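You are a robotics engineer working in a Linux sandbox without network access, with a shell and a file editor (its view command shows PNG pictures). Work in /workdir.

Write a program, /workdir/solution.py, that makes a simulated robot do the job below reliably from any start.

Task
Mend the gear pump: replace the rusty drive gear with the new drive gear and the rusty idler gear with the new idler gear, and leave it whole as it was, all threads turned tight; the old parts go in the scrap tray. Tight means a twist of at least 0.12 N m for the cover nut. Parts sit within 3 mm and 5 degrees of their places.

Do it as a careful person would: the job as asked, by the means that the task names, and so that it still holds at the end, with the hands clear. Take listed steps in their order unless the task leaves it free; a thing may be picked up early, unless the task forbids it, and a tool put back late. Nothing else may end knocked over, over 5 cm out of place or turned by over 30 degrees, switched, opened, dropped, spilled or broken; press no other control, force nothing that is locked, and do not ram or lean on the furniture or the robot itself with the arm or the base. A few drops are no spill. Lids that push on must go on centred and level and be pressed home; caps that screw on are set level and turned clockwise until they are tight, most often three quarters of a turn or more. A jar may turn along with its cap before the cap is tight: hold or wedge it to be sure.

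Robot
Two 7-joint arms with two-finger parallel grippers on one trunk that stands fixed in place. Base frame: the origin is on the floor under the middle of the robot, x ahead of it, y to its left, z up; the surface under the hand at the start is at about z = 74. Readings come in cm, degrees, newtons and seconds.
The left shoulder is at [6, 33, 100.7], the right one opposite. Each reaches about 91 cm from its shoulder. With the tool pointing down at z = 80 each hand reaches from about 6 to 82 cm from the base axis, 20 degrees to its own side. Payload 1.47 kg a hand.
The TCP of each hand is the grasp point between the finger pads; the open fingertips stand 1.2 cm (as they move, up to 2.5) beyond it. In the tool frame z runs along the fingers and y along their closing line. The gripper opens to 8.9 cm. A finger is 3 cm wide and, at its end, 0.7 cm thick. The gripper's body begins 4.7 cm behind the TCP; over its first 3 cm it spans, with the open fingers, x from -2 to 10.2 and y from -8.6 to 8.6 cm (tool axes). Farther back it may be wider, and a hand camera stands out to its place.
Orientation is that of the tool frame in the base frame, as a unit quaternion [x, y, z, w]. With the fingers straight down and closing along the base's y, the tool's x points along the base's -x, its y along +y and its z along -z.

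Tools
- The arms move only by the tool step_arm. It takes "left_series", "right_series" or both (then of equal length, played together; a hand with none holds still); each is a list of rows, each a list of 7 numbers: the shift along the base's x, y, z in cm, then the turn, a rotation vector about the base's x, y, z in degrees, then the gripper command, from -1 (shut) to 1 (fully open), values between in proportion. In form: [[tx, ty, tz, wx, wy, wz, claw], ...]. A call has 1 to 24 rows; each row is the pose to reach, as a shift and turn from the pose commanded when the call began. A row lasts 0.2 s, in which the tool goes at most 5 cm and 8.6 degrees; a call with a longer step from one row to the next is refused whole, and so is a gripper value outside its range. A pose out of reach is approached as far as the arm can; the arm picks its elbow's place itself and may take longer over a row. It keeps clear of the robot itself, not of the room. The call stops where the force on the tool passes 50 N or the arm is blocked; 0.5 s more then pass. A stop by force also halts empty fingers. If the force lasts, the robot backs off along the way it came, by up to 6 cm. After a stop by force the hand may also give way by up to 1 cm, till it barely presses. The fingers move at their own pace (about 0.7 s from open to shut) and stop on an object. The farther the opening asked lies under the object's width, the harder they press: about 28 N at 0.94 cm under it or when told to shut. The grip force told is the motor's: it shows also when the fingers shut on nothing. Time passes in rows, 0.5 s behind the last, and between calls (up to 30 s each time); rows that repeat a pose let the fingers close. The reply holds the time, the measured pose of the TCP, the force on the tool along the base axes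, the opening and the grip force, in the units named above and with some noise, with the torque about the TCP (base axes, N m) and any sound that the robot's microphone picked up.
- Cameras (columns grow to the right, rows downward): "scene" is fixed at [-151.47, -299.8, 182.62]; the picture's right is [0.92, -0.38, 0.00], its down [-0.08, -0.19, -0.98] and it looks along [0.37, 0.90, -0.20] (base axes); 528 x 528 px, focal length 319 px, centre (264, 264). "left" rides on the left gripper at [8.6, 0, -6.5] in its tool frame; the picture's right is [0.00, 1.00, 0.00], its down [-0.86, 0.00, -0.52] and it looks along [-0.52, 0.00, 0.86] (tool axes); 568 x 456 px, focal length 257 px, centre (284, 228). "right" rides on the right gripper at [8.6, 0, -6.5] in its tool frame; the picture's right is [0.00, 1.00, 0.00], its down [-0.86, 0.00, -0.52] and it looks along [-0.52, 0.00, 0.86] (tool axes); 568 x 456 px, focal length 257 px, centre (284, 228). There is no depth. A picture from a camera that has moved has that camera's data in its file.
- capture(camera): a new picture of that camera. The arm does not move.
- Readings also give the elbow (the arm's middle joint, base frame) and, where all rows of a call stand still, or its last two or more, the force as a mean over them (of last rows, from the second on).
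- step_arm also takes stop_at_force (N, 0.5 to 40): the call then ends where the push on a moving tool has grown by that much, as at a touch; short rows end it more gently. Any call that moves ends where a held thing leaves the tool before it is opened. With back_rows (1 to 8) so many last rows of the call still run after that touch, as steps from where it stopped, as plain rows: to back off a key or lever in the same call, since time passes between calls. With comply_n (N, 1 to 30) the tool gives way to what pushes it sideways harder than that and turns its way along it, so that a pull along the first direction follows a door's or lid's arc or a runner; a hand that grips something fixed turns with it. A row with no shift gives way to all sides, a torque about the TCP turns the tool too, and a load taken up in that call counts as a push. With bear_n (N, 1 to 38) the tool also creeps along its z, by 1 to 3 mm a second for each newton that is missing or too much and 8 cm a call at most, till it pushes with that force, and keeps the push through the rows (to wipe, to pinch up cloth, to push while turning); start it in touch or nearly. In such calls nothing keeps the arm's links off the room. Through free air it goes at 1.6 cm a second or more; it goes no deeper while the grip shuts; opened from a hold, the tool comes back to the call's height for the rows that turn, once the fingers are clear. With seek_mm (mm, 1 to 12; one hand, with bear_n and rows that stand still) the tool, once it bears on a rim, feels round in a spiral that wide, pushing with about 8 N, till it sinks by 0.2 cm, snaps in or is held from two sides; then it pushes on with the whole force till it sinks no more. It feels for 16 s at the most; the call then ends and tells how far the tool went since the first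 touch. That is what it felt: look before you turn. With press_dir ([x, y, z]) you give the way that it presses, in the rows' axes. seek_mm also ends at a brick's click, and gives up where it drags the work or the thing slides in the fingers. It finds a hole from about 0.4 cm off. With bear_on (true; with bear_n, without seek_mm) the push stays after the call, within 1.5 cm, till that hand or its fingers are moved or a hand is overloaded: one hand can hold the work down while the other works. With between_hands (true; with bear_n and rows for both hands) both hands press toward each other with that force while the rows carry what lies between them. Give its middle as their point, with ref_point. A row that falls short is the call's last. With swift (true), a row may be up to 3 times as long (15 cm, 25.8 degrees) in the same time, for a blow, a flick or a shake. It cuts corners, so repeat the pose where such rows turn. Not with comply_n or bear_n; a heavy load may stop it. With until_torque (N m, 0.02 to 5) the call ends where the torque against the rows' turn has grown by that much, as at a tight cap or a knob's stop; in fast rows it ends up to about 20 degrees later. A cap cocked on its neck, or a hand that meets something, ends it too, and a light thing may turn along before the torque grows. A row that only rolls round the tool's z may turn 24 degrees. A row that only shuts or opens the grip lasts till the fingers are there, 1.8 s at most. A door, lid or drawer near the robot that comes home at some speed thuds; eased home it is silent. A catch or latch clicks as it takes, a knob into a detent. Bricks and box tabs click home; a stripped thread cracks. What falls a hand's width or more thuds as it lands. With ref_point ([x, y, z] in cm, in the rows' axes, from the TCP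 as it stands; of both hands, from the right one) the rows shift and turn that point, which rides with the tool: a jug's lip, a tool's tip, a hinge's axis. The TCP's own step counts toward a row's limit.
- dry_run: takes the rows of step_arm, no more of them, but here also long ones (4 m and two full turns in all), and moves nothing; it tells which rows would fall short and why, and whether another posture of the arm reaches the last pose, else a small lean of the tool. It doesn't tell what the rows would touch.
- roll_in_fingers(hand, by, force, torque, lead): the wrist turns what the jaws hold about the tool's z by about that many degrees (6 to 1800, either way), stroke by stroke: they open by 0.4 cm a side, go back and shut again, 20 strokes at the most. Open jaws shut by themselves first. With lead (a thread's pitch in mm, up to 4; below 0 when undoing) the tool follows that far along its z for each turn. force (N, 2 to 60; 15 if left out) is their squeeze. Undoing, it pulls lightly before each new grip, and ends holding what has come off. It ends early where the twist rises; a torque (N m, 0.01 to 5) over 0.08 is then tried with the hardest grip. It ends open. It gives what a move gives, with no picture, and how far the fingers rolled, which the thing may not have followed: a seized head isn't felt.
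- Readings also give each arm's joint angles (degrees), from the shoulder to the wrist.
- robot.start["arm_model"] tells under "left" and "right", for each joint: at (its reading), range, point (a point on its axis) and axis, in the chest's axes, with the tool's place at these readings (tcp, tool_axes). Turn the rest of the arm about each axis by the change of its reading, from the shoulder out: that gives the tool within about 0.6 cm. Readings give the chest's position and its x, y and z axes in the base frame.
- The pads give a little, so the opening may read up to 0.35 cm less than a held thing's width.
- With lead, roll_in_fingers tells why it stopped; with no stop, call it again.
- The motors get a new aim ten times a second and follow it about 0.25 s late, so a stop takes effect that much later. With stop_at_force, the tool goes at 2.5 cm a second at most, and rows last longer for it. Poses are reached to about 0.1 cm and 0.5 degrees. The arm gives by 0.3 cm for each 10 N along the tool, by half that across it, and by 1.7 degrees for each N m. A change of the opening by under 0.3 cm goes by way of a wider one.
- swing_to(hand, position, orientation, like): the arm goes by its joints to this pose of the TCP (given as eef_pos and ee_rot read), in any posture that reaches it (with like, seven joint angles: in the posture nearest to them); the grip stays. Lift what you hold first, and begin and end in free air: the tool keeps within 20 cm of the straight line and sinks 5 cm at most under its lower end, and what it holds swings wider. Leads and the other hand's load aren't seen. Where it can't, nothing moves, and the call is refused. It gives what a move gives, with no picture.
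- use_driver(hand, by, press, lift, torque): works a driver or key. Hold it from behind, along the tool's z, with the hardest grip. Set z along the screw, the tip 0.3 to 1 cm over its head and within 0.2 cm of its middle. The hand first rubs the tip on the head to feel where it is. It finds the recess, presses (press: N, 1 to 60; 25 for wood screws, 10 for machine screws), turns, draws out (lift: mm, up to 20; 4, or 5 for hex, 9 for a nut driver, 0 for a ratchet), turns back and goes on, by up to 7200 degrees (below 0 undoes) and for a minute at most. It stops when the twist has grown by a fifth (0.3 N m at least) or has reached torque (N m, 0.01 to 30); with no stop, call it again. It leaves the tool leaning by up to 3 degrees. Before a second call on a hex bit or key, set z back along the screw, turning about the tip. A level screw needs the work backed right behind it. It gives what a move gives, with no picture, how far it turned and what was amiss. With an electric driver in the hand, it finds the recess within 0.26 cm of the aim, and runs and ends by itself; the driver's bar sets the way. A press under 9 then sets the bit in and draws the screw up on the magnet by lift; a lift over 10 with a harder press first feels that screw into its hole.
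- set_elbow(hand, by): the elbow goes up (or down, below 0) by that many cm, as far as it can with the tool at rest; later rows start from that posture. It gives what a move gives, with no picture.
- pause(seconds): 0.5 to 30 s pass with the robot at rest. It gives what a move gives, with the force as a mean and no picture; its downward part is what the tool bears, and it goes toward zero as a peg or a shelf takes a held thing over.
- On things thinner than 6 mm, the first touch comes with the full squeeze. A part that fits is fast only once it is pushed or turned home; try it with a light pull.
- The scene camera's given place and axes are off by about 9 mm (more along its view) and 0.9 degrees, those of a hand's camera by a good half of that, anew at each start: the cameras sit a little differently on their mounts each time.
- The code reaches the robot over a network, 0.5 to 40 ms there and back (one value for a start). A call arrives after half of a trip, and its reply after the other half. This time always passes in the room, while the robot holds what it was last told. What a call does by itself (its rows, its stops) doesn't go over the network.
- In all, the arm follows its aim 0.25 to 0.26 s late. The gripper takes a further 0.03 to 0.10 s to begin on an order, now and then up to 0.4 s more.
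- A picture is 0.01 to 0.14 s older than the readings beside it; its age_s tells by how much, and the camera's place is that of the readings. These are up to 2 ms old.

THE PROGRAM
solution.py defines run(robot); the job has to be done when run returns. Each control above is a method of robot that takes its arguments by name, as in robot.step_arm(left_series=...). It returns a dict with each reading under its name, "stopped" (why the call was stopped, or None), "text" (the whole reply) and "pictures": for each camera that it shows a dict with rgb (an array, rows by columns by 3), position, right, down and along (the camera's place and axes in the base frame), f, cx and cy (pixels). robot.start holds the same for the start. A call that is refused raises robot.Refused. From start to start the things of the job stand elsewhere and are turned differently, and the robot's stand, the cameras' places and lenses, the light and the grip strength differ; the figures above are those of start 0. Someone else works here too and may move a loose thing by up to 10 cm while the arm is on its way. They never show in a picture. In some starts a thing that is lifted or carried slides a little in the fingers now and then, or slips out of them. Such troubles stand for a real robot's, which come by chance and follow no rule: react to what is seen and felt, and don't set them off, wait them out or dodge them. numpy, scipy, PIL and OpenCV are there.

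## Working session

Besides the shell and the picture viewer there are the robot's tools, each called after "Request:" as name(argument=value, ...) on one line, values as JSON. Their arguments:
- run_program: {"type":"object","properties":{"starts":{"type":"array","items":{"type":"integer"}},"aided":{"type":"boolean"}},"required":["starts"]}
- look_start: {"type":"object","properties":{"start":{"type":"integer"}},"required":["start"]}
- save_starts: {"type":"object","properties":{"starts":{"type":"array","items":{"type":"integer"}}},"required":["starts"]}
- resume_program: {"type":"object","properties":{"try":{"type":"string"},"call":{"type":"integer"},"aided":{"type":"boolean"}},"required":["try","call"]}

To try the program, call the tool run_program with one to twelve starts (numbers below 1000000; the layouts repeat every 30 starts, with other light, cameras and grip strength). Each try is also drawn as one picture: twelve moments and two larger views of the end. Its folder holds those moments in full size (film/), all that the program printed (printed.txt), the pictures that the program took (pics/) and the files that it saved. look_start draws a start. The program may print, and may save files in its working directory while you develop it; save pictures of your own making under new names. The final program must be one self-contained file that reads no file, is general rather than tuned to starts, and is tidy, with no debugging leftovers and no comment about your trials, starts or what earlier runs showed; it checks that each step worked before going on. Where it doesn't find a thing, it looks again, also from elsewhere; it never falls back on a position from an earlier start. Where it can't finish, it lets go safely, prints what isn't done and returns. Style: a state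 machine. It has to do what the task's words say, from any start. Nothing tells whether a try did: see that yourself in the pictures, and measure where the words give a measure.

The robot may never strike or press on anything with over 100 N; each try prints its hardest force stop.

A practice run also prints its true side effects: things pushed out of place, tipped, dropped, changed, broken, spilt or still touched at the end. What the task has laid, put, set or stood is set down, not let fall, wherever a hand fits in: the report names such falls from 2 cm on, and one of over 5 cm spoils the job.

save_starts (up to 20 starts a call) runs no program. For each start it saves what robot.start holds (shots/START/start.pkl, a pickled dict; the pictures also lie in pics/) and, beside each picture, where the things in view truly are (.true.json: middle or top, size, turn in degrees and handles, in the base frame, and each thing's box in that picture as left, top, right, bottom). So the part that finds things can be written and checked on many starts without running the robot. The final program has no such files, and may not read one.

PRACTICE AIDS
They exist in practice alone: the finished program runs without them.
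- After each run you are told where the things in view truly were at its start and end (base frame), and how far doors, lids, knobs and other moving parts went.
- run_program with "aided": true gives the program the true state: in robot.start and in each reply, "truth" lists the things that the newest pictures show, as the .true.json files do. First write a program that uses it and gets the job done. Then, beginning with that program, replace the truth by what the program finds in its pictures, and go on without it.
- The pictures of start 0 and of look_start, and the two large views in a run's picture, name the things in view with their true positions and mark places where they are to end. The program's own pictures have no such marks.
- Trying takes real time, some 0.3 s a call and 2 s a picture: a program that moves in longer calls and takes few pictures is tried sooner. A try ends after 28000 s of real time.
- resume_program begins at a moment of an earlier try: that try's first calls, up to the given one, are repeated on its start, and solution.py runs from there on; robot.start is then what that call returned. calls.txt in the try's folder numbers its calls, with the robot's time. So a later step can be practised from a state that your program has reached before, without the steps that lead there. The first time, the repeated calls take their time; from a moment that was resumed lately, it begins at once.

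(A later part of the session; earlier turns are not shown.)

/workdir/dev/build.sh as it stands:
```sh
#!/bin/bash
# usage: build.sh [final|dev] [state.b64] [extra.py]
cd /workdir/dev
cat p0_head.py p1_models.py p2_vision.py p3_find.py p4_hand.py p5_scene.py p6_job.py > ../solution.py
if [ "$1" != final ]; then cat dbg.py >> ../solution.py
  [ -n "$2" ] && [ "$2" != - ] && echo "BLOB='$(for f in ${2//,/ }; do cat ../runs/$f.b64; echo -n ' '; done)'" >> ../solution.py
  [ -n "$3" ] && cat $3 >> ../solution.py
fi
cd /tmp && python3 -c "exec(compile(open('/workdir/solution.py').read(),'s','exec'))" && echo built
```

```bash
cd /workdir/dev; cat p3_find.py; ls ../runs | tail -40; df -h /workdir | tail -1; free -m
```

```text
# ----------------------------------------------------------- finding things

def search(model, views, starts, radius, step, blur, others=(), plane=(X, Y)):
    """Slide the model over a grid round each start pose; the best pose for each, best first."""
    span = np.arange(-round(radius / step), round(radius / step) + 1) * step
    grid = np.array([(x, y) for x in span for y in span if np.hypot(x, y) <= radius + 1e-6]) @ np.array(plane)
    found = []
    for start in starts:
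        total = np.zeros(len(grid))
        for view in views:
            points, _, normals = view.outline(model, start, others)
            thin = slice(None, None, 1 + len(points) // 160)
            to_camera = inv(view.camera)
            local = apply(to_camera @ start, points[thin]).astype(np.float32)
            uv = view.pixels(local + (grid @ to_camera[:3, :3].T).astype(np.float32)[:, None])
            maps = view.responses(blur)
            u, v = (np.rint(uv[..., k]).clip(0, maps.shape[2 - k] - 1).astype(int) for k in (0, 1))
            bins = np.rint(np.arctan2(normals[thin, 1], normals[thin, 0]) / np.pi * view.BINS).astype(int)
            total += maps[bins % view.BINS, v, u].sum(1, np.float32) * thin.step / np.sqrt(len(points) + 20)
        found.append((total.max(), shifted(start, grid[total.argmax()])))
    return [p for _, p in sorted(found, key=lambda f: -f[0])]


def home_in(model, views, starts, radius, slack=LEVEL):
    """Search a large thing coarsely, then finely; returns its pose and the agreement."""
    found = []
    for rough in search(model, views, starts, radius, 0.8, 3.5)[:3]:
        near = [nudged(rough, np.r_[0, 0, 0, Z * a]) for a in (-6, -3, 0, 3, 6)]
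        found.append(fit(model, views, search(model, views, near, 1.5, 0.3, 2.0)[0], slack, (6, 4, 3, 2, 2)))
    return max(found, key=lambda f: f[1])


def find_pump(view, level):
    """Poses for the pump, from green patches that have bench round them, each with a score."""
    green = cv2.morphologyEx(((view.purple < -0.2) & ~view.wood & (view.open_sky > 0)).astype(np.uint8),
                             cv2.MORPH_OPEN, np.ones((2, 2)))
    _, _, stats, middles = cv2.connectedComponentsWithStats(green)
    ring = np.c_[circle(11.0), np.zeros(36)]
    found, tried = [], []
    for k in 1 + np.argsort(-stats[1:, cv2.CC_STAT_AREA])[:30]:
        spot = view.cast(middles[k], level + 3.5) - Z * 3.5
        among_wood = sample(view.wood.astype(np.uint8), view.project(spot + ring)).mean()
        if among_wood > 0.35 and len(tried) < 4 and all(flat_distance(spot, s) > 4 for s in tried):
            tried.append(spot)
            starts = [pose(spot + Z * z, rot(Z * yaw)) for yaw in range(0, 360, 15) for z in (-0.6, 0.6)]
            where, score = home_in(MODELS["pump"], [view], starts, 6.5, (1, 1, 0.5, 0.5, 0.5, 10))
            found.append((pose(np.r_[where[:2, 3], level], rot(Z * heading(where[:3, 0]))), score))
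    return found


def find_fixture(name, views, centre, radius):
    """Find the tray, the rack or the leaflet; returns its pose and the agreement."""
    yaws, tilt = (range(-42, 43, 6), -63) if name == "leaflet" else (range(-90, 90, 9), 0)
    return home_in(MODELS[name], views, [pose(centre, rot(Z * yaw) @ rot(Y * tilt)) for yaw in yaws], radius)


BENCH_X, BENCH_Y = np.arange(20, 95, 0.5), np.arange(-55, 55, 0.5)


def bench_grid(level):
    return np.stack([*np.meshgrid(BENCH_X, BENCH_Y, indexing="ij"), np.full((len(BENCH_X), len(BENCH_Y)), level)], -1)


def bench_cells(points):
    cells = np.rint((points[..., :2] - (BENCH_X[0], BENCH_Y[0])) / 0.5).astype(int)
    return cells.clip(0, (len(BENCH_X) - 1, len(BENCH_Y) - 1))


def bare_bench(views, level):
    """For each cell of the bench grid, how far the pictures show bare wood all round it."""
    grid = bench_grid(level)
    bare = np.any([sample(ndimage.binary_erosion(v.wood, iterations=2).astype(np.uint8), v.project(grid))
                   for v in views], axis=0)
    return 0.5 * ndimage.distance_transform_edt(np.pad(bare, 1))[1:-1, 1:-1]


def inland(bare):
    """For each cell of the bench grid, how far it is from the bench's edge; 0 off the bench."""
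    regions, _ = ndimage.label(bare > 1.0)
    cells = np.argwhere(regions == 1 + np.bincount(regions.ravel(), minlength=2)[1:].argmax())
    top = cv2.fillConvexPoly(np.zeros(bare.shape, np.uint8), hull(cells[:, ::-1]).astype(np.int32), 1)
    return 0.5 * ndimage.distance_transform_edt(top)


def strangers(views, known, level, bench):
    """Spots on the bench where a small thing shows that isn't one of the known ones, plainest first."""
    grid, masks = bench_grid(level), []
    for view in views:
        pixels = np.dstack(np.indices(view.open_sky.shape)[::-1])
        cells = bench_cells(view.cast(pixels, level))
        sees = (view.open_sky > 0) & ~view.covered(known, 3) & (bench[cells[..., 0], cells[..., 1]] > 0)
        odd = cv2.morphologyEx((sees & ~view.plain).astype(np.uint8), cv2.MORPH_OPEN, np.ones((2, 2)))
        _, labels, stats, middles = cv2.connectedComponentsWithStats(odd)
        scale = np.linalg.norm(view.cast(middles, level + 3) - view.camera[:3, 3], axis=1) / view.focal
        small = (stats[:, 2:4].max(1) * scale < 18) & (scale < 0.25)
        sees &= (odd == 0) | small[labels]
        masks.append(np.dstack([sees & (odd > 0), sees]).astype(np.float32))
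    strength = np.zeros(grid.shape[:2])
    for height in (1.0, 2.2, 3.6, 4.8):
        total = sum(sample(m, v.project(grid + Z * height)) for v, m in zip(views, masks))
        odd, seen = np.moveaxis(cv2.GaussianBlur(total, (0, 0), 1.8), 2, 0)
        strength = np.maximum(strength, odd / (seen + 1.5) * (bench > 0))
    peaks = np.argwhere((strength == ndimage.maximum_filter(strength, 13)) & (strength > 0.15))
    spots = []
    for i, j in sorted(peaks, key=lambda p: -strength[tuple(p)]):
        if all(flat_distance(grid[i, j], s) > 3 for s in spots):
            spots.append(grid[i, j])
    return spots


def resting(model, turn, spot):
    """The pose of a part so turned that rests on the level of the spot."""
    return pose(spot - Z * (model.corners @ turn[2]).min(), turn)


def evidence(model, views, placed, others):
    """How much more the pictures confirm of a part's edges than chance would."""
    total = 0.0
    for view in views:
        _, uv, normals = view.outline(model, placed, others)
        offset, quality = view.nearest_edges(uv, normals, 2.5)
        total += (quality * np.exp(-0.5 * (offset / 1.3) ** 2) - 0.3 * view.usable(uv)).sum()
    return total


def settle(model, views, rough, spins, others):
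    """Refine a roughly known pose in any attitude; returns the pose and the agreement."""
    near = [nudged(spun(rough, spin), np.r_[0, 0, 0, Z * a]) for a in (-5, 0, 5) for spin in spins]
    return fit(model, views, search(model, views, near, 0.6, 0.15, 1.3, others)[0], others=others)


def find_gear(views, spot, radius, others):
    """Search a gear near a spot, standing, leaning or lying; returns its kind, its pose and the agreement."""
    core = MODELS["gear"]
    standing = [pose(spot + Z * GEAR_FOOT, rot(Z * phase)) for phase in range(0, 30, 6)]
    lying = [pose(spot + Z * height, rot(Z * yaw) @ rot(Y * tilt) @ rot(Z * 15))
             for tilt, height, end in ((58, 2.2, 360), (73, 2.2, 360), (90, 2.0, 180)) for yaw in range(0, end, 15)]
    found = [fit(core, views, p, LEVEL, others=others) for p in search(core, views, standing, radius, 0.2, 1.3)[:2]]
    found += [settle(core, views, p, (-10, 0, 10), others) for p in search(core, views, lying, radius, 0.3, 1.6)[:8]]
    best = max(found, key=lambda f: f[1])[0]
    stands = best[2, 2] > 0.99
    ways = []
    for kind in GEAR_TOP:
        for start in [best] if stands else [best, best @ pose(turn=rot(Y * 180))]:
            place, score = fit(MODELS[kind], views, start, LEVEL if stands else FREE, (2, 2, 1.5), others)
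            sunk = max(0.0, spot[2] - 0.3 - apply(place, MODELS[kind].corners)[:, 2].min())
            ways.append((evidence(MODELS[kind], views, place, others) - 100 * sunk, kind, place, score))
    return max(ways, key=lambda way: way[0])[1:]


def colour_fits(views, part, place):
    """Whether what lies at this pose has the part's colour: rust is redder than the bench, bronze more yellow."""
    def against_bench(channel, points):
        pairs = [(value, np.median(getattr(view, channel)[view.wood]))
                 for view in views for uv in [view.project(apply(place, points))]
                 for value in sample(getattr(view, channel), uv)[view.usable(uv)]]
        return np.median(pairs or [(0, 0)], axis=0)

    if part.is_gear:
        own, bench = against_bench("purple", [(x, y, z) for x, y in circle(0.5, corners=8) for z in (-2, -0.7, 0, 0.7, 2)])
        return (own > bench + 0.18) == part.is_rusty
    if part.is_flat:
        own, bench = against_bench("warmth", [(x, y, 1.2) for x in (-1.5, 1.5) for y in (-3.6, -2, 0, 2, 3.6)])
        return (own > 0.7 * bench) == (part.kind == "plate")
    return True


def find_nut(views, spot, radius, others):
    """Search a nut near a spot, upright or on its side; returns its pose and the agreement."""
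    model = MODELS["nut"]
    upright = [pose(spot, rot(Z * yaw)) for yaw in range(0, 60, 10)]
    on_side = [resting(model, rot(Z * yaw) @ rot(X * 90), spot) for yaw in range(0, 180, 10)]
    starts = [p for ways in (upright, on_side) for p in search(model, views, ways, radius, 0.15, 1.3, others)[:3]]
    return max((fit(model, views, p, LEVEL, others=others) for p in starts), key=lambda f: f[1])


def spot_flat(model, views, spot, radius, others):
    """The level pose near a spot in which the plate or the cover best explains the edges of no other thing."""
    rest = [view.apart_from(others) for view in views]
    rough = search(model, rest, [pose(spot, rot(Z * yaw)) for yaw in range(0, 180, 8)], radius, 0.6, 3.0)
    return max((home_in(model, rest, [p], 0.8) for p in rough[:5]), key=lambda f: f[1])[0]


def find_flat(model, views, spot, radius, others):
    """Search the plate or the cover near a spot, lying flat or propped up; returns its pose and the agreement."""
    level = spot_flat(model, views, spot, radius, others)
    flat = fit(model, views, level, LEVEL, others=others)
    tilted = [resting(model, level[:3, :3] @ rot(compass(toward) * 8), level[:3, 3]) for toward in range(0, 360, 90)]
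    found = [fit(model, views, p, FREE, (6, 5, 4, 3, 2, 2, 1.5), others) for p in tilted]
    if max(score for _, score in found + [flat]) < 0.45:
        found.append(find_cocked(model, views, [level], others))
    propped = [f for f in found if apply(f[0], model.corners)[:, 2].max() > level[2, 3] + model.corners[:, 2].max() + 0.5]
    return max([flat] + propped, key=lambda f: f[1] + 0.04 * (f is flat))


def right_way_round(views, cover):
    """Which of the four poses that share this one's outline the cover truly has.

    On top it has a dark shaft seal over the drive gear and a plain boss over the idler; underneath, two dark bores.
    """
    def shade(radius, y, height):
        ring = apply(cover, np.c_[circle(radius, 0, y, 12), np.full(12, COVER_H + height)])
        return np.median([value for view in views for uv in [view.project(ring)]
                          for value in sample(view.smooth[..., 1], uv)[view.usable(uv)]] or [1.0])

    if all(shade(0.45, y, 0.1) < 0.62 * shade(1.9, y, 0) for y in (BORE_Y, -BORE_Y)):
        return cover @ pose(Z * COVER_H, rot(Y * 180))
    return spun(cover, 180 * (shade(0.8, BORE_Y, 0.4) > shade(0.8, -BORE_Y, 0.4)))


def find_cocked(model, views, places, others):
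    """Search a part that lies tilted over one of these poses; returns its pose and the agreement."""
    tilts = [np.zeros(3)] + [compass(toward) * tilt for tilt in (10, 22) for toward in range(0, 360, 45)]
    starts = [nudged(place, np.r_[Z * height, tilt]) for place in places for tilt in tilts for height in range(6)]
    rough = search(model, views, starts, 4.0, 0.35, 2.0, others)[:8]
    return max((settle(model, views, p, (-5, 0, 5), others) for p in rough), key=lambda f: f[1])


def calibrate(views, pump):
    """Work out a camera's mount from pictures of the closed pump; returns the pump's pose and the agreement."""
    model, mount = MODELS["pump"], views[0].mount
    slack = np.array([0.5, 0.5, 0.8, 1, 1, 1, 1, 1, 0.3, 0.01, 0.01, 5])
    corners = np.array([(x, y, z) for x in (-3, 3) for y in (-7, 7) for z in (0, 8)], float)
    mount.error = np.eye(4)

    def place(q, view):
        return view.camera @ inv(view.camera @ nudged(np.eye(4), q[:6])) @ nudged(pump, q[6:])

    seen = []
    for view in views:
        starts = search(model, [view], [shifted(pump, Z * z) for z in (-1.2, -0.6, 0, 0.6, 1.2)], 2.0, 0.2, 2.0)
        looks, _ = max((fit(model, [view], p, reaches=(6, 4, 3, 2, 2)) for p in starts[:3]), key=lambda f: f[1])
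        seen.append(view.project(apply(looks, corners)))

    def misses(q):
        return np.r_[np.ravel([v.project(apply(place(q, v), corners)) - uv for v, uv in zip(views, seen)]), q / slack]

    first = least_squares(misses, np.zeros(12), loss="cauchy").x
    q, score = adjust(model, views, place, slack, (4, 3, 2, 2, 1.5, 1.5), first=first)
    mount.error = nudged(np.eye(4), q[:6])
    return nudged(pump, q[6:]), score
008_start8
009_start27
016_start10
016_start15
016_start18
016_start2
016_start22
016_start28
016_start5
016_start7
017_start0
017_start1
017_start10
017_start11
017_start18
017_start19
017_start2
017_start23
017_start28
017_start3
017_start6
017_start9
018_start12
018_start13
018_start14
018_start16
018_start17
018_start18
018_start7
018_start9
023_start18
023_start20
023_start21
023_start24
023_start25
023_start26
023_start28
023_start29
024_start24
025_start24
/dev/vda        252G  4.4G   77G   6% /
               total        used        free      shared  buff/cache   available
Mem:            3984         320        3716          13         145        3664
Swap:              0           0           0
```

```bash
cd /workdir/runs; for r in 01[678]_* 023_*; do awk -v r=$r '/STATE mount/{name=$0; sub(/.*STATE mount /,"",name); sub(/ rss.*/,"",name); n=0} /seek_mm/{n++; s=$0; sub(/.*press_dir.: \[0, 0, -1\]\} /,"",s); print r, name, n, substr(s,1,22), substr($0, index($0,"] ")+length($0)-200,0) }' $r/log.txt; done | head -70; grep -h TEXT 023_start18/log.txt | cut -c1-420 | head
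```

```text
016_start15 new idler gear 1 [56.    5.57 83.35] F  
016_start15 wear plate 1 [55.97  8.28 83.14] F  
016_start15 pump cover 1 [56.    8.43 83.78] F  
016_start18 new idler gear 1 [50.95  5.55 83.36] F  
016_start18 wear plate 1 [51.05  8.53 82.75] F  
016_start22 new drive gear 1 [51.01  0.37 83.68] F  
016_start22 new idler gear 1 [50.85 -2.37 86.71] F  
016_start22 new idler gear 2 [50.59 -2.42 86.43] F  
016_start22 new idler gear 3 [50.89 -2.4  83.51] F  
016_start22 wear plate 1 [50.98 -1.58 82.75] F  
016_start22 pump cover 1 [50.97 -1.63 84.26] F  
016_start22 cover nut 1 [51.06  4.4  86.76] F  
016_start5 cover nut 1 [50.95  7.72 86.7 ] F  
016_start7 new idler gear 1 [55.96 -1.95 83.34] F  
016_start7 wear plate 1 [56.08 -1.8  85.47] F  
016_start7 pump cover 1 [56.01 -1.54 83.56] F  
016_start7 cover nut 1 [55.78  4.69 86.69] F  
017_start1 pump cover 1 [61.01 18.41 83.72] F  
017_start1 cover nut 1 [61.02 24.38 86.68] F  
017_start10 new drive gear 1 [50.45  9.1  83.58] F  
017_start10 wear plate 1 [50.92  8.51 82.95] F  
017_start11 new drive gear 1 [55.96  5.34 83.65] F  
017_start19 new idler gear 1 [54.65  1.26 83.27] F  
017_start19 pump cover 1 [55.99  3.7  83.89] F  
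017_start19 cover nut 1 [55.96 -2.25 86.79] F  
017_start2 new idler gear 1 [45.87  5.07 83.24] F  
017_start23 new drive gear 1 [50.03 10.08 84.  ] F  
017_start23 new idler gear 1 [48.97  6.36 85.17] F  
017_start23 new idler gear 2 [49.18  6.19 83.19] F  
017_start23 wear plate 1 [50.99  8.47 83.22] F  
017_start23 pump cover 1 [51.04  8.78 84.1 ] F  
017_start3 new drive gear 1 [50.75 10.35 83.72] F  
017_start3 new idler gear 1 [50.88  6.65 83.44] F  
017_start3 wear plate 1 [50.98  8.52 82.78] F  
017_start6 wear plate 1 [46.02 13.39 83.23] F  
017_start6 pump cover 1 [45.97 13.51 83.84] F  
018_start13 new idler gear 1 [47.59  1.19 85.29] F  
018_start13 new idler gear 2 [47.37  1.31 83.35] F  
018_start13 pump cover 1 [46.01  3.51 83.86] F  
018_start13 cover nut 1 [45.97  9.17 86.8 ] F  
023_start18 new idler gear 1 [49.93  5.9  86.07] F  
023_start18 new idler gear 2 [50.17  5.53 86.07] F  
023_start18 new idler gear 3 [50.05  6.4  86.05] F  
023_start18 new idler gear 4 [49.96  6.37 86.11] F  
023_start18 new idler gear 5 [49.64  6.28 86.04] F  
023_start18 new idler gear 1 [50.56  4.97 86.01] F  
023_start18 new idler gear 2 [50.25  5.18 85.99] F  
023_start18 new idler gear 3 [50.71  5.24 85.  ] F  
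023_start18 new idler gear 4 [50.92  5.36 83.25] F  
023_start18 wear plate 1 [50.91  8.39 82.89] F  
023_start18 pump cover 1 [50.99  8.1  83.82] F  
023_start18 cover nut 1 [50.97 14.32 86.82] F  
023_start21 new drive gear 1 [49.72 10.59 83.66] F  
023_start21 new idler gear 1 [51.11  5.81 83.89] F  
023_start21 pump cover 1 [50.99  8.24 83.66] F  
023_start24 new idler gear 1 [50.85  1.8  83.37] F  
023_start24 wear plate 1 [51.    3.56 82.94] F  
023_start25 new idler gear 1 [51.    0.23 83.46] F  
023_start25 cover nut 1 [51.11  9.49 86.61] F  
023_start26 new drive gear 1 [55.65  9.16 83.72] F  
023_start26 wear plate 1 [55.95  8.64 82.65] F  
023_start26 pump cover 1 [56.04  8.64 83.93] F  
023_start28 new drive gear 1 [45.1  -0.45 83.64] F  
023_start28 wear plate 1 [45.99 -1.64 82.71] F  
023_start28 pump cover 1 [45.95 -1.85 83.66] F  
023_start28 cover nut 1 [45.88  4.16 86.83] F  
023_start29 new idler gear 1 [50.87  6.61 83.23] F  
023_start29 pump cover 1 [51.31  8.34 87.12] F  
023_start29 pump cover 2 [51.33  8.36 87.11] F  
023_start29 pump cover 3 [51.42  8.53 87.06] F  
[396 t 667.8 r 870]    TEXT time: 667.8 | left_eef_pos: [49.93, 5.9, 86.07] | left_ee_rot: [-0.146, 0.894, 0.062, 0.419] | left_contact_force: [2.1, -0.6, 4.3] | left_mean force: [-1.35, 0.38, 5.95] | left_wrist_torque: [-0.05, -0.18, 0.01] | left_opening: 1.4 | left_gripper_force: 27.7 | left_joint angles: [68.0, 12.6, -24.9, 131.8, -78.7, 38.6, -50.7] | left_elbow: [12.03, 23.64, 128.34] | right_eef_pos: [42.19, -4
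[398 t 686.0 r 895]    TEXT time: 686.0 | left_eef_pos: [50.17, 5.53, 86.07] | left_ee_rot: [-0.144, 0.897, 0.067, 0.412] | left_contact_force: [-4.0, 2.8, 3.0] | left_mean force: [-1.8, 0.24, 6.07] | left_wrist_torque: [0.28, 0.23, 0.06] | left_opening: 1.38 | left_gripper_force: 28.2 | left_joint angles: [65.8, 13.1, -22.7, 130.7, -76.7, 38.8, -53.2] | left_elbow: [12.43, 23.46, 128.33] | right_eef_pos: [42.18, -48
[400 t 695.9 r 906]    TEXT time: 695.9 | left_eef_pos: [50.05, 6.4, 86.05] | left_ee_rot: [-0.149, 0.896, 0.063, 0.413] | left_contact_force: [-4.1, 0.0, 6.6] | left_mean force: [-2.64, 1.26, 5.91] | left_wrist_torque: [0.07, 0.16, -0.02] | left_opening: 1.38 | left_gripper_force: 27.9 | left_joint angles: [64.6, 12.0, -22.3, 132.1, -78.5, 38.5, -51.5] | left_elbow: [12.39, 24.18, 128.7] | right_eef_pos: [42.17, -48
[402 t 714.0 r 926]    TEXT time: 714.0 | left_eef_pos: [49.96, 6.37, 86.11] | left_ee_rot: [-0.153, 0.895, 0.065, 0.414] | left_contact_force: [-2.4, -1.2, 6.1] | left_mean force: [-2.27, -0.44, 5.94] | left_wrist_torque: [0.05, 0.06, 0.02] | left_opening: 1.38 | left_gripper_force: 27.8 | left_joint angles: [63.3, 11.9, -20.4, 132.0, -78.3, 39.5, -51.2] | left_elbow: [12.66, 23.79, 128.34] | right_eef_pos: [42.18, 
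[404 t 732.1 r 949]    TEXT time: 732.1 | left_eef_pos: [49.64, 6.28, 86.04] | left_ee_rot: [-0.148, 0.895, 0.058, 0.416] | left_contact_force: [0.0, -2.1, 5.6] | left_mean force: [-0.86, -0.37, 5.98] | left_wrist_torque: [-0.11, -0.12, -0.05] | left_opening: 1.38 | left_gripper_force: 27.8 | left_joint angles: [61.8, 11.3, -18.8, 132.8, -79.9, 39.3, -50.0] | left_elbow: [12.47, 24.54, 128.29] | right_eef_pos: [42.18
[412 t 762.0 r 991]    TEXT time: 762.0 | left_eef_pos: [50.56, 4.97, 86.01] | left_ee_rot: [-0.565, 0.709, 0.255, 0.336] | left_contact_force: [1.1, -1.1, 5.9] | left_mean force: [0.19, -1.87, 5.97] | left_wrist_torque: [0.03, -0.15, -0.05] | left_opening: 1.38 | left_gripper_force: 28.3 | left_joint angles: [60.9, 40.2, -15.8, 87.4, -30.7, 84.5, -45.1] | left_elbow: [18.29, 13.75, 119.67] | right_eef_pos: [42.18, -
[414 t 780.2 r1016]    TEXT time: 780.2 | left_eef_pos: [50.25, 5.18, 85.99] | left_ee_rot: [-0.589, 0.693, 0.256, 0.328] | left_contact_force: [5.2, -6.9, 6.9] | left_mean force: [1.37, -2.29, 6.04] | left_wrist_torque: [-0.3, -0.37, -0.09] | left_opening: 1.42 | left_gripper_force: 27.6 | left_joint angles: [59.6, 40.3, -14.8, 86.5, -29.5, 86.0, -42.9] | left_elbow: [18.75, 13.94, 119.97] | right_eef_pos: [42.19, -
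[416 t 799.0 r1046]    TEXT time: 799.0 | left_eef_pos: [50.71, 5.24, 85.0] | left_ee_rot: [-0.612, 0.67, 0.278, 0.315] | left_contact_force: [11.7, -1.5, 4.2] | left_mean force: [0.84, 0.24, 5.11] | left_wrist_torque: [-0.02, -0.42, -0.08] | left_opening: 1.42 | left_gripper_force: 28.1 | left_joint angles: [57.3, 44.8, -13.8, 80.3, -27.2, 90.1, -42.1] | left_elbow: [20.15, 13.26, 118.0] | right_eef_pos: [42.21, -48
[418 t 818.2 r1081]    TEXT time: 818.2 | left_eef_pos: [50.92, 5.36, 83.25] | left_ee_rot: [-0.625, 0.656, 0.292, 0.306] | left_contact_force: [-1.5, 0.4, 7.3] | left_mean force: [0.5, 0.02, 5.36] | left_wrist_torque: [-0.01, -0.14, 0.04] | left_opening: 1.42 | left_gripper_force: 28.0 | left_joint angles: [55.2, 48.5, -12.3, 76.5, -26.1, 91.9, -41.0] | left_elbow: [21.42, 12.59, 116.2] | right_eef_pos: [42.18, -48.
[437 t 861.4 r1151]    TEXT time: 861.4 | left_eef_pos: [50.91, 8.39, 82.89] | left_ee_rot: [-0.706, 0.708, -0.001, 0.008] | left_contact_force: [11.1, -0.2, 1.2] | left_mean force: [-0.29, -0.73, 1.4] | left_wrist_torque: [0.16, 0.06, 0.47] | left_opening: 5.61 | left_gripper_force: 27.8 | left_joint angles: [42.0, 18.8, -13.6, 117.9, 5.0, 43.7, -64.6] | left_elbow: [17.4, 24.43, 126.7] | right_eef_pos: [42.21, -48.
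```

```bash
cd /workdir/dev; ./build.sh dev -; tail -3 ../solution.py; grep -c SLIP= ../solution.py
```

```text
built
    _G['job']=j
    if globals().get('SCRIPT'): return SCRIPT(j)
    j.run(getattr(j,st))
0
```

Request:
run_program(starts=[100,101,102,103,104,105,106,107], aided=true)

```text
start 100: the program ran to its end; ended at 786 s after 408 calls; force stops 0; side effects: none; picture: runs/026_start100/film.png
truly, at the start (base frame, cm): new drive gear middle [49.2, -22.0, 76.7], turned -97.0 degrees; new idler gear middle [43.2, 20.5, 77.4], turned -162.0 degrees; wear plate middle [51.0, 8.5, 80.9], turned -90.0 degrees; pump cover middle [51.0, 8.5, 82.4], turned -90.0 degrees; cover nut middle [51.0, 14.3, 83.7], turned -90.0 degrees; cover nut middle [51.0, 2.7, 83.7], turned -90.0 degrees; rusty drive gear middle [51.0, 10.3, 80.3], turned -90.0 degrees; scrap top [39.5, -17.4, 74.4], turned -91.0 degrees; scrap tray middle [39.6, -17.4, 75.7], turned -91.0 degrees; leaflet middle [77.0, -3.8, 87.3], turned -71.0 degrees
truly, at the end (base frame, cm): new drive gear middle [51.0, 10.3, 80.3], turned -9.0 degrees; wear plate middle [51.0, 8.5, 80.9], turned -90.0 degrees; pump cover middle [50.9, 8.5, 82.4], turned -90.0 degrees; cover nut middle [51.0, 14.3, 83.7], turned -17.0 degrees; cover nut middle [51.0, 2.7, 83.7], turned 33.0 degrees; rusty drive gear middle [39.0, -18.4, 76.5], turned 28.0 degrees; rusty idler gear middle [41.6, -15.0, 76.4], turned -127.0 degrees; scrap top [39.5, -17.4, 74.4], turned -91.0 degrees; scrap tray middle [39.5, -17.4, 75.7], turned -91.0 degrees
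t786.0 The pump is mended.

start 101: the program ran to its end; ended at 764 s after 423 calls; force stops 0; side effects: none; picture: runs/026_start101/film.png
truly, at the start (base frame, cm): new drive gear middle [57.7, 15.8, 78.7], turned 92.0 degrees; new idler gear middle [68.0, -21.3, 77.4], turned 141.0 degrees; wear plate middle [56.0, 3.5, 80.9], turned -90.0 degrees; pump cover middle [56.0, 3.5, 82.4], turned -90.0 degrees; cover nut middle [56.0, 9.3, 83.7], turned -90.0 degrees; cover nut middle [56.0, -2.3, 83.7], turned -90.0 degrees; rusty drive gear middle [56.0, 5.3, 80.3], turned -90.0 degrees; scrap top [45.0, -22.5, 74.4], turned -90.0 degrees; scrap tray middle [45.0, -22.5, 75.7], turned -90.0 degrees
truly, at the end (base frame, cm): new drive gear middle [56.0, 5.3, 80.3], turned 58.0 degrees; wear plate middle [56.0, 3.5, 80.9], turned -90.0 degrees; pump cover middle [56.0, 3.4, 82.4], turned -90.0 degrees; cover nut middle [56.0, 9.3, 83.7], turned -16.0 degrees; cover nut middle [56.0, -2.3, 83.7], turned -6.0 degrees; rusty drive gear middle [46.0, -20.4, 76.5], turned -104.0 degrees; rusty idler gear middle [45.4, -26.6, 76.4], turned -51.0 degrees; scrap top [45.0, -22.5, 74.4], turned -90.0 degrees; scrap tray middle [45.0, -22.5, 75.7], turned -90.0 degrees
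t286.4 In set_aside: the cover nut slipped out of the fingers
t356.6 In set_aside: the wear plate slipped out of the fingers
t764.3 The pump is mended.

start 102: the program ran to its end; ended at 701 s after 372 calls; force stops 0; side effects: none; picture: runs/026_start102/film.png
truly, at the start (base frame, cm): new drive gear middle [45.8, 2.7, 78.7], turned 38.0 degrees; new idler gear middle [68.3, -2.8, 77.4], turned -159.0 degrees; wear plate middle [56.0, 3.5, 80.9], turned -90.0 degrees; pump cover middle [56.0, 3.5, 82.4], turned -90.0 degrees; cover nut middle [56.0, 9.3, 83.7], turned -90.0 degrees; cover nut middle [56.0, -2.3, 83.7], turned -90.0 degrees; rusty drive gear middle [56.0, 5.3, 80.3], turned -90.0 degrees; scrap top [45.0, -22.5, 74.4], turned -90.0 degrees; scrap tray middle [45.0, -22.5, 75.7], turned -90.0 degrees; leaflet middle [83.7, 11.3, 87.3], turned -90.0 degrees
truly, at the end (base frame, cm): new drive gear middle [56.0, 5.3, 80.3], turned 31.0 degrees; wear plate middle [56.0, 3.5, 80.9], turned -91.0 degrees; pump cover middle [56.0, 3.5, 82.4], turned -90.0 degrees; cover nut middle [56.0, 9.3, 83.7], turned 12.0 degrees; cover nut middle [56.0, -2.3, 83.7], turned 75.0 degrees; rusty drive gear middle [45.8, -19.8, 76.5], turned 118.0 degrees; rusty idler gear middle [45.5, -26.1, 76.4], turned -39.0 degrees; scrap top [45.0, -22.5, 74.4], turned -90.0 degrees; scrap tray middle [45.0, -22.5, 75.7], turned -90.0 degrees
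t701.0 The pump is mended.

start 103: the program ran to its end; ended at 754 s after 428 calls; force stops 0; side effects: none; picture: runs/026_start103/film.png
truly, at the start (base frame, cm): new drive gear middle [52.9, -4.0, 78.7], turned 124.0 degrees; new idler gear middle [36.3, 7.3, 77.4], turned -166.0 degrees; wear plate middle [46.0, 3.5, 80.9], turned -90.0 degrees; pump cover middle [46.0, 3.5, 82.4], turned -90.0 degrees; cover nut middle [46.0, 9.3, 83.7], turned -90.0 degrees; cover nut middle [46.0, -2.3, 83.7], turned -90.0 degrees; rusty drive gear middle [46.0, 5.3, 80.3], turned -90.0 degrees; scrap top [35.0, -22.5, 74.4], turned -90.0 degrees; scrap tray middle [35.0, -22.5, 75.7], turned -90.0 degrees; leaflet middle [71.2, 4.9, 87.3], turned -80.0 degrees
truly, at the end (base frame, cm): new drive gear middle [46.0, 5.3, 80.3], turned 121.0 degrees; wear plate middle [45.9, 3.6, 80.9], turned -90.0 degrees; pump cover middle [46.0, 3.5, 82.4], turned -90.0 degrees; cover nut middle [46.0, 9.3, 83.7], turned 165.0 degrees; cover nut middle [46.0, -2.3, 83.7], turned 76.0 degrees; rusty drive gear middle [37.8, -18.2, 76.5], turned -149.0 degrees; rusty idler gear middle [35.1, -27.2, 76.4], turned -94.0 degrees; scrap top [35.0, -22.5, 74.4], turned -90.0 degrees; scrap tray middle [35.0, -22.5, 75.7], turned -90.0 degrees
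t314.1 In set_aside: the wear plate slipped out of the fingers
t340.5 In pick_up: the fingers met something on their way down
t554.6 In pick_up: the cover nut is not where it was
t754.1 The pump is mended.

start 104: the program ran to its end; ended at 726 s after 401 calls; force stops 0; side effects: none; picture: runs/026_start104/film.png
truly, at the start (base frame, cm): new drive gear middle [66.0, -17.3, 78.7], turned 58.0 degrees; new idler gear middle [39.3, 10.3, 77.4], turned 69.0 degrees; wear plate middle [51.0, 8.5, 80.9], turned -90.0 degrees; pump cover middle [51.0, 8.5, 82.4], turned -90.0 degrees; cover nut middle [51.0, 14.3, 83.7], turned -90.0 degrees; cover nut middle [51.0, 2.7, 83.7], turned -90.0 degrees; rusty drive gear middle [51.0, 10.3, 80.3], turned -90.0 degrees; scrap top [40.0, -17.5, 74.4], turned -90.0 degrees; scrap tray middle [40.0, -17.5, 75.7], turned -90.0 degrees
truly, at the end (base frame, cm): new drive gear middle [51.0, 10.3, 80.3], turned 59.0 degrees; wear plate middle [51.0, 8.5, 80.9], turned -90.0 degrees; pump cover middle [51.0, 8.5, 82.4], turned -90.0 degrees; cover nut middle [51.0, 14.3, 83.7], turned -17.0 degrees; cover nut middle [51.0, 2.7, 83.7], turned 45.0 degrees; rusty drive gear middle [40.8, -15.2, 76.5], turned -162.0 degrees; rusty idler gear middle [38.3, -21.6, 76.5], turned -120.0 degrees; scrap top [40.0, -17.5, 74.4], turned -90.0 degrees; scrap tray middle [40.0, -17.5, 75.7], turned -90.0 degrees
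t303.1 In set_aside: the pump cover slipped out of the fingers
t726.0 The pump is mended.

start 105: the program ran to its end; ended at 737 s after 398 calls; force stops 0; side effects: none; picture: runs/026_start105/film.png
truly, at the start (base frame, cm): new drive gear middle [68.7, -1.7, 78.7], turned -141.0 degrees; new idler gear middle [54.0, -15.4, 76.4], turned -33.0 degrees; wear plate middle [56.0, 8.5, 80.9], turned -90.0 degrees; pump cover middle [56.0, 8.5, 82.4], turned -90.0 degrees; cover nut middle [56.0, 14.3, 83.7], turned -90.0 degrees; cover nut middle [56.0, 2.7, 83.7], turned -90.0 degrees; rusty drive gear middle [56.0, 10.3, 80.3], turned -90.0 degrees; scrap top [44.5, -17.5, 74.4], turned -89.0 degrees; scrap tray middle [44.5, -17.5, 75.7], turned -89.0 degrees
truly, at the end (base frame, cm): new drive gear middle [56.0, 10.3, 80.3], turned -147.0 degrees; wear plate middle [56.0, 8.6, 80.9], turned -91.0 degrees; pump cover middle [56.0, 8.6, 82.4], turned -90.0 degrees; cover nut middle [56.0, 14.3, 83.7], turned 12.0 degrees; cover nut middle [56.0, 2.7, 83.7], turned 74.0 degrees; rusty drive gear middle [45.5, -15.1, 76.5], turned -141.0 degrees; rusty idler gear middle [44.5, -21.6, 76.5], turned -91.0 degrees; scrap top [44.5, -17.5, 74.4], turned -89.0 degrees; scrap tray middle [44.5, -17.5, 75.7], turned -89.0 degrees
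t737.2 The pump is mended.

start 106: the program ran to its end; ended at 695 s after 362 calls; force stops 0; side effects: none; picture: runs/026_start106/film.png
truly, at the start (base frame, cm): new drive gear middle [56.7, 3.2, 78.7], turned -122.0 degrees; new idler gear middle [38.7, -1.3, 77.4], turned -135.0 degrees; wear plate middle [46.0, 3.5, 80.9], turned -90.0 degrees; pump cover middle [46.0, 3.5, 82.4], turned -90.0 degrees; cover nut middle [46.0, 9.3, 83.7], turned -90.0 degrees; cover nut middle [46.0, -2.3, 83.7], turned -90.0 degrees; rusty drive gear middle [46.0, 5.3, 80.3], turned -90.0 degrees; scrap top [35.0, -22.5, 74.4], turned -90.0 degrees; scrap tray middle [35.0, -22.5, 75.7], turned -90.0 degrees
truly, at the end (base frame, cm): new drive gear middle [46.0, 5.3, 80.3], turned -122.0 degrees; wear plate middle [46.0, 3.5, 80.9], turned -90.0 degrees; pump cover middle [46.0, 3.6, 82.4], turned -90.0 degrees; cover nut middle [46.0, 9.3, 83.7], turned 75.0 degrees; cover nut middle [46.0, -2.3, 83.7], turned 45.0 degrees; rusty drive gear middle [35.6, -20.3, 76.5], turned -148.0 degrees; rusty idler gear middle [33.3, -26.4, 76.5], turned -124.0 degrees; scrap top [35.0, -22.5, 74.4], turned -90.0 degrees; scrap tray middle [35.0, -22.5, 75.7], turned -90.0 degrees
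t694.7 The pump is mended.

start 107: the program ran to its end; ended at 691 s after 371 calls; force stops 0; side effects: none; picture: runs/026_start107/film.png
truly, at the start (base frame, cm): new drive gear middle [67.7, 17.5, 78.7], turned -86.0 degrees; new idler gear middle [73.0, 4.8, 77.4], turned 104.0 degrees; wear plate middle [61.0, 3.5, 80.9], turned -90.0 degrees; pump cover middle [61.0, 3.5, 82.4], turned -90.0 degrees; cover nut middle [61.0, 9.3, 83.7], turned -90.0 degrees; cover nut middle [61.0, -2.3, 83.7], turned -90.0 degrees; rusty drive gear middle [61.0, 5.3, 80.3], turned -90.0 degrees; scrap top [50.0, -22.5, 74.4], turned -90.0 degrees; scrap tray middle [50.0, -22.5, 75.7], turned -90.0 degrees
truly, at the end (base frame, cm): new drive gear middle [61.0, 5.3, 80.3], turned -90.0 degrees; wear plate middle [61.0, 3.5, 80.9], turned -90.0 degrees; pump cover middle [61.0, 3.5, 82.4], turned -90.0 degrees; cover nut middle [61.0, 9.3, 83.7], turned 13.0 degrees; cover nut middle [61.0, -2.3, 83.7], turned 71.0 degrees; rusty drive gear middle [49.8, -24.8, 76.5], turned -150.0 degrees; rusty idler gear middle [49.7, -18.2, 76.5], turned -117.0 degrees; scrap top [50.0, -22.5, 74.4], turned -90.0 degrees; scrap tray middle [50.0, -22.5, 75.7], turned -90.0 degrees
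t691.1 The pump is mended.
```

```bash
cd /workdir/dev; ls ../runs | tail -9; grep -hE "STATE|PRINT|EXAMINE|FIND_|GRIP|REFIT|SLID" ../runs/026_start103/log.txt | sed -n '22,200p' | cut -c1-230 | awk '/wear plate/{f=1} f' | head -90
```

```text
025_start24
026_start100
026_start101
026_start102
026_start103
026_start104
026_start105
026_start106
026_start107
[148 t 300.2 r 404] STATE pick_up wear plate rss 341
[150 t 304.6 r 407]   GRIP left width 5.6 mounts True lean in part 0 twist,lean -53.0 0.0 gaps 0.55
[154 t 312.3 r 417] STATE set_aside wear plate rss 341
[156 t 314.1 r 420] PRINT In set_aside: the wear plate slipped out of the fingers
[156 t 314.1 r 420] STATE recover wear plate rss 341
[157 t 315.5 r 420] STATE hunt wear plate rss 341
[169 t 324.5 r 432]   FIND_FLAT [46.12 18.68 74.  ] [ -0.   0. 143.] 0.66 TRUE [46.2, 18.7, 74.4] y-127.0 t0 1.6s
[169 t 324.5 r 433]   REFIT wear plate seated score 0.41 change [-0.01  0.01 -0.81] [ 0.1 -0.   1.1] mid [45.98  3.58 80.14] y1.3 t0.1 TRUE [46.2, 18.7, 74.4] y-127.0 t0 1.0s
[169 t 324.5 r 439]   FIND_COCKED [45.97  3.39 80.41] [-5.6 -4.  -0.6] 0.36 TRUE [46.2, 18.7, 74.4] y-127.0 t0 6.1s
[169 t 324.5 r 439]   EXAMINE [47.61  7.73 74.05] 4.0 True [('wear plate', 'loose')]
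[169 t 324.5 r 439] STATE pick_up wear plate rss 341
[171 t 335.5 r 446]   GRIP left width 5.6 mounts True lean in part 0 twist,lean -107.0 0.0 gaps 0.45
[173 t 336.5 r 448]   REFIT wear plate  score 0.59 change [-0.01  0.04 -0.01] [-0.   0.  -0.4] mid [46.1  18.72 74.39] y-37.4 t0.0 TRUE [46.2, 18.7, 74.4] y-127.0 t0 0.1s
[175 t 340.5 r 451] PRINT In pick_up: the fingers met something on their way down
[175 t 340.5 r 451] STATE recover wear plate rss 341
[176 t 341.4 r 452] STATE hunt wear plate rss 341
[188 t 349.5 r 463]   FIND_FLAT [50.56 23.06 74.01] [  0.    0.  142.5] 0.64 TRUE [50.6, 23.0, 74.4] y-127.0 t0 2.0s
[188 t 349.5 r 463]   EXAMINE [46.1  18.72 74.05] 4.0 True [('wear plate', 'loose')]
[188 t 349.5 r 463] STATE pick_up wear plate rss 341
[190 t 354.3 r 467]   GRIP left width 5.6 mounts True lean in part 0 twist,lean 65.0 0.0 gaps 0.46
[192 t 355.3 r 469]   REFIT wear plate  score 0.57 change [ 0.02 -0.09 -0.01] [ 0.  -0.  -0.3] mid [50.58 22.97 74.4 ] y-37.8 t0.0 TRUE [50.6, 23.0, 74.4] y-127.0 t0 0.1s
[196 t 361.8 r 476] STATE set_aside wear plate rss 341
[200 t 366.4 r 486]   REFIT wear plate held score 0.70 change [-0.01 -0.02  0.02] [-0.1  0.4 -0.2] mid [32.   -5.24 87.95] y-119.5 t0.3 TRUE [32.1, -5.3, 88.0] y150.0 t0 0.0s
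[204 t 376.2 r 501] STATE pick_up rusty drive gear rss 341
[206 t 378.8 r 505]   GRIP left width 1.4 mounts True lean in part 0 twist,lean 35.0 0.0 gaps 0.53
[210 t 385.9 r 513] STATE scrap rusty drive gear rss 341
[214 t 391.7 r 521]   REFIT rusty drive gear held score 0.43 change [-0.   -0.01  0.02] [ 0.1 -0.5  0.2] mid [ 36.07 -20.23  90.66] y-60.1 t57.4 TRUE [36.1, -20.2, 90.6] y-150.0 t58 0.1s
[220 t 404.2 r 535] STATE pick_up rusty idler gear rss 341
[222 t 407.9 r 538]   GRIP left width 1.4 mounts True lean in part 0 twist,lean -7.0 0.0 gaps 0.33
[226 t 415.6 r 546] STATE scrap rusty idler gear rss 341
[238 t 422.9 r 562]   REFIT rusty idler gear held score 0.47 change [ 0.02 -0.01 -0.01] [-0.1  0.6  0.6] mid [ 35.26 -26.76  89.93] y42.8 t58.3 TRUE [35.3, -26.8, 89.9] y-78.0 t58 0.0s
[244 t 434.0 r 576] STATE pick_up new drive gear rss 341
[246 t 437.9 r 580]   GRIP left width 1.4 mounts True lean in part 0 twist,lean 27.0 0.0 gaps 0.53
[248 t 438.9 r 583]   REFIT new drive gear  score 0.61 change [ 0.02  0.02 -0.  ] [-0.  -0.  -0.1] mid [52.88 -3.95 78.79] y4.2 t0.0 TRUE [52.9, -4.0, 78.7] y124.0 t0 0.1s
[252 t 444.9 r 589] STATE mount new drive gear rss 341
[256 t 447.9 r 594]   REFIT new drive gear held score 0.48 change [ 0.02 -0.01 -0.  ] [0.  0.1 0.9] mid [45.98  5.42 92.21] y-0.4 t0.0 TRUE [46.0, 5.4, 92.2] y120.0 t0 0.1s
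[262 t 458.7 r 606]   REFIT new drive gear seated score 0.63 change [-0.   -0.01 -0.07] [-0.  -0.  -0.2] mid [45.98  5.36 80.33] y0.0 t0.0 TRUE [46.0, 5.3, 80.3] y120.0 t0 0.5s
[262 t 458.7 r 606] STATE pick_up new idler gear rss 341
[264 t 461.9 r 609]   GRIP left width 1.4 mounts True lean in part 0 twist,lean -6.0 0.0 gaps 0.33
[266 t 462.9 r 611]   REFIT new idler gear  score 0.63 change [ 0.03  0.   -0.  ] [-0.  -0.  -0.2] mid [36.26  7.37 77.43] y13.7 t0.0 TRUE [36.3, 7.3, 77.4] y-166.0 t0 0.1s
[270 t 469.1 r 618] STATE mount new idler gear rss 341
[274 t 472.1 r 624]   REFIT new idler gear held score 0.44 change [ 0.01 -0.   -0.04] [-0.1  0.9  0.4] mid [45.98  1.88 90.97] y-14.7 t0.7 TRUE [46.0, 1.9, 90.9] y165.0 t1 0.0s
[280 t 482.8 r 639]   REFIT new idler gear seated score 0.60 change [ 0.    0.   -0.06] [-0.   0.  -0.9] mid [45.99  1.77 78.99] y-15.6 t0.0 TRUE [46.0, 1.7, 79.0] y164.0 t0 0.4s
[280 t 482.8 r 639] STATE pick_up wear plate rss 341
[282 t 485.6 r 643]   GRIP left width 5.6 mounts True lean in part 0 twist,lean 26.0 0.0 gaps 0.49
[284 t 486.7 r 645]   REFIT wear plate  score 0.54 change [ 0.   -0.04 -0.01] [-0.  -0.  -0.3] mid [32.05 -5.44 74.44] y-120.0 t0.2 TRUE [32.1, -5.4, 74.4] y150.0 t0 0.1s
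[288 t 493.2 r 652] STATE mount wear plate rss 341
[292 t 497.4 r 659]   REFIT wear plate held score 0.61 change [-0.05 -0.    0.11] [ 0.1  0.4 -0.1] mid [45.95  3.55 87.73] y0.3 t0.1 TRUE [46.0, 3.6, 87.8] y-90.0 t0 0.0s
[299 t 525.1 r 714]   REFIT wear plate seated score 0.76 change [-0.04 -0.05 -0.15] [-0.  0. -0.] mid [45.95  3.51 80.8 ] y0.1 t0.0 TRUE [45.9, 3.6, 80.9] y-90.0 t0 0.8s
[299 t 525.1 r 714] STATE pick_up pump cover rss 341
[301 t 529.0 r 718]   GRIP left width 5.6 mounts True lean in part 0 twist,lean 57.0 0.0 gaps 0.49
[303 t 530.1 r 720]   REFIT pump cover  score 0.47 change [ 0.04 -0.06 -0.01] [-0.  -0.   1.1] mid [41.13 34.92 74.84] y-28.6 t0.3 TRUE [41.1, 34.9, 75.0] y-120.0 t0 0.1s
[307 t 535.9 r 727] STATE mount pump cover rss 341
[311 t 540.9 r 736]   REFIT pump cover held score 0.62 change [-0.01  0.    0.09] [-0.6  0.6 -0.1] mid [46.02  3.54 88.26] y0.0 t1.1 TRUE [46.0, 3.6, 88.5] y-90.0 t1 0.1s
[317 t 550.7 r 752]   REFIT pump cover seated score 0.58 change [ 0.02 -0.02 -0.19] [ 0.1  0.  -0.3] mid [46.01  3.54 81.96] y-0.1 t0.1 TRUE [46.0, 3.5, 82.4] y-90.0 t0 0.6s
[317 t 550.7 r 752] STATE pick_up cover nut rss 341
[319 t 553.6 r 754]   GRIP left width 1.7 mounts True lean in part 0 twist,lean 76.0 0.0 gaps 0.39
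[321 t 554.6 r 756]   REFIT cover nut  score 0.23 change [-1.18 -0.5   0.  ] [ 0.   0.  -9.2] mid [44.37 20.91 74.8 ] y-129.3 t0.2 TRUE [43.1, 21.9, 74.7] y146.0 t0 | [50.0, 30.5, 74.7] y120.0 t0 0.0s
[321 t 554.6 r 756] PRINT In pick_up: the cover nut is not where it was
[321 t 554.6 r 756] STATE recover cover nut rss 341
[322 t 555.7 r 757] STATE hunt cover nut rss 341
[334 t 563.3 r 770]   FIND_NUT [43.09 21.9  74.04] [ 0.  -0.  -5.1] 0.61 TRUE [43.1, 21.9, 74.7] y146.0 t0 | [50.0, 30.5, 74.7] y120.0 t0 2.1s
[334 t 563.3 r 770]   EXAMINE [45.55 21.41 74.05] 4.0 True [('cover nut', 'loose')]
[334 t 563.3 r 770] STATE pick_up cover nut rss 341
[336 t 567.8 r 773]   GRIP left width 1.7 mounts True lean in part 0 twist,lean -108.0 0.0 gaps 0.39
[338 t 568.8 r 775]   REFIT cover nut  score 0.58 change [-0.02  0.01 -0.  ] [ 0.  -0.   3.3] mid [43.08 21.9  74.79] y-1.8 t0.0 TRUE [43.1, 21.9, 74.7] y146.0 t0 | [50.0, 30.5, 74.7] y120.0 t0 0.1s
[342 t 574.8 r 781] STATE mount cover nut rss 341
[346 t 578.1 r 788]   REFIT cover nut held score 0.53 change [0.02 0.   0.04] [ 0.   0.8 -0. ] mid [45.99  9.31 88.37] y30.0 t0.8 TRUE [46.0, 9.2, 88.4] y-178.0 t0 | [50.0, 30.5, 74.7] y120.0 t0 0.0s
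[350 t 583.8 r 796] STATE tighten cover nut rss 341
[353 t 587.0 r 798]   GRIP left width 1.7 mounts True lean in part 0 twist,lean 121.0 0.0 gaps 0.75
[355 t 588.0 r 800]   REFIT cover nut seated score 0.72 change [ 0.   -0.    0.03] [0.  0.  1.6] mid [45.97  9.36 84.68] y31.6 t0.0 TRUE [46.0, 9.3, 84.6] y-179.0 t0 | [50.0, 30.5, 74.7] y120.0 t0 0.5s
[380 t 658.3 r 883]   REFIT cover nut seated score 0.68 change [ 0.   -0.01 -0.03] [ 0.  -0.   3.9] mid [45.97  9.36 83.74] y16.5 t0.0 TRUE [46.0, 9.3, 83.7] y165.0 t0 | [50.0, 30.5, 74.7] y120.0 t0 0.5s
[380 t 658.3 r 883] STATE pick_up cover nut rss 341
[382 t 660.9 r 886]   GRIP left width 1.7 mounts True lean in part 0 twist,lean 33.0 0.0 gaps 0.39
[384 t 661.9 r 888]   REFIT cover nut  score 0.65 change [-0.04 -0.04 -0.  ] [ 0. -0.  1.] mid [50.   30.51 74.8 ] y-88.9 t0.3 TRUE [46.0, 9.3, 83.7] y165.0 t0 | [50.0, 30.5, 74.7] y120.0 t0 0.1s
[388 t 667.9 r 894] STATE mount cover nut rss 341
[392 t 671.7 r 902]   REFIT cover nut held score 0.72 change [ 0.01 -0.02  0.  ] [-0.   1.5 -0. ] mid [46.04 -2.17 88.4 ] y-119.8 t1.3 TRUE [46.0, 9.3, 83.7] y165.0 t0 | [46.1, -2.2, 88.3] y92.0 t0 0.0s
[396 t 677.6 r 911] STATE tighten cover nut rss 341
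[399 t 679.8 r 914]   GRIP left width 1.7 mounts True lean in part 0 twist,lean 102.0 0.0 gaps 0.75
[401 t 680.8 r 916]   REFIT cover nut seated score 0.69 change [-0.02  0.   -0.  ] [ 0.  -0.   2.3] mid [45.99 -2.23 84.65] y-117.5 t0.0 TRUE [46.0, 9.3, 83.7] y165.0 t0 | [46.0, -2.3, 84.6] y91.0 t0 0.6s
[426 t 750.7 r1013]   REFIT cover nut seated score 0.73 change [-0.   -0.01  0.  ] [ 0.  -0.   2.7] mid [46.   -2.24 83.76] y-134.3 t0.0 TRUE [46.0, 9.3, 83.7] y165.0 t0 | [46.0, -2.3, 83.7] y76.0 t0 0.4s
[426 t 750.7 r1013] STATE finish  rss 341
[426 t 750.7 r1013] STATE recover  rss 341
[428 t 754.1 r1016] PRINT The pump is mended.
```

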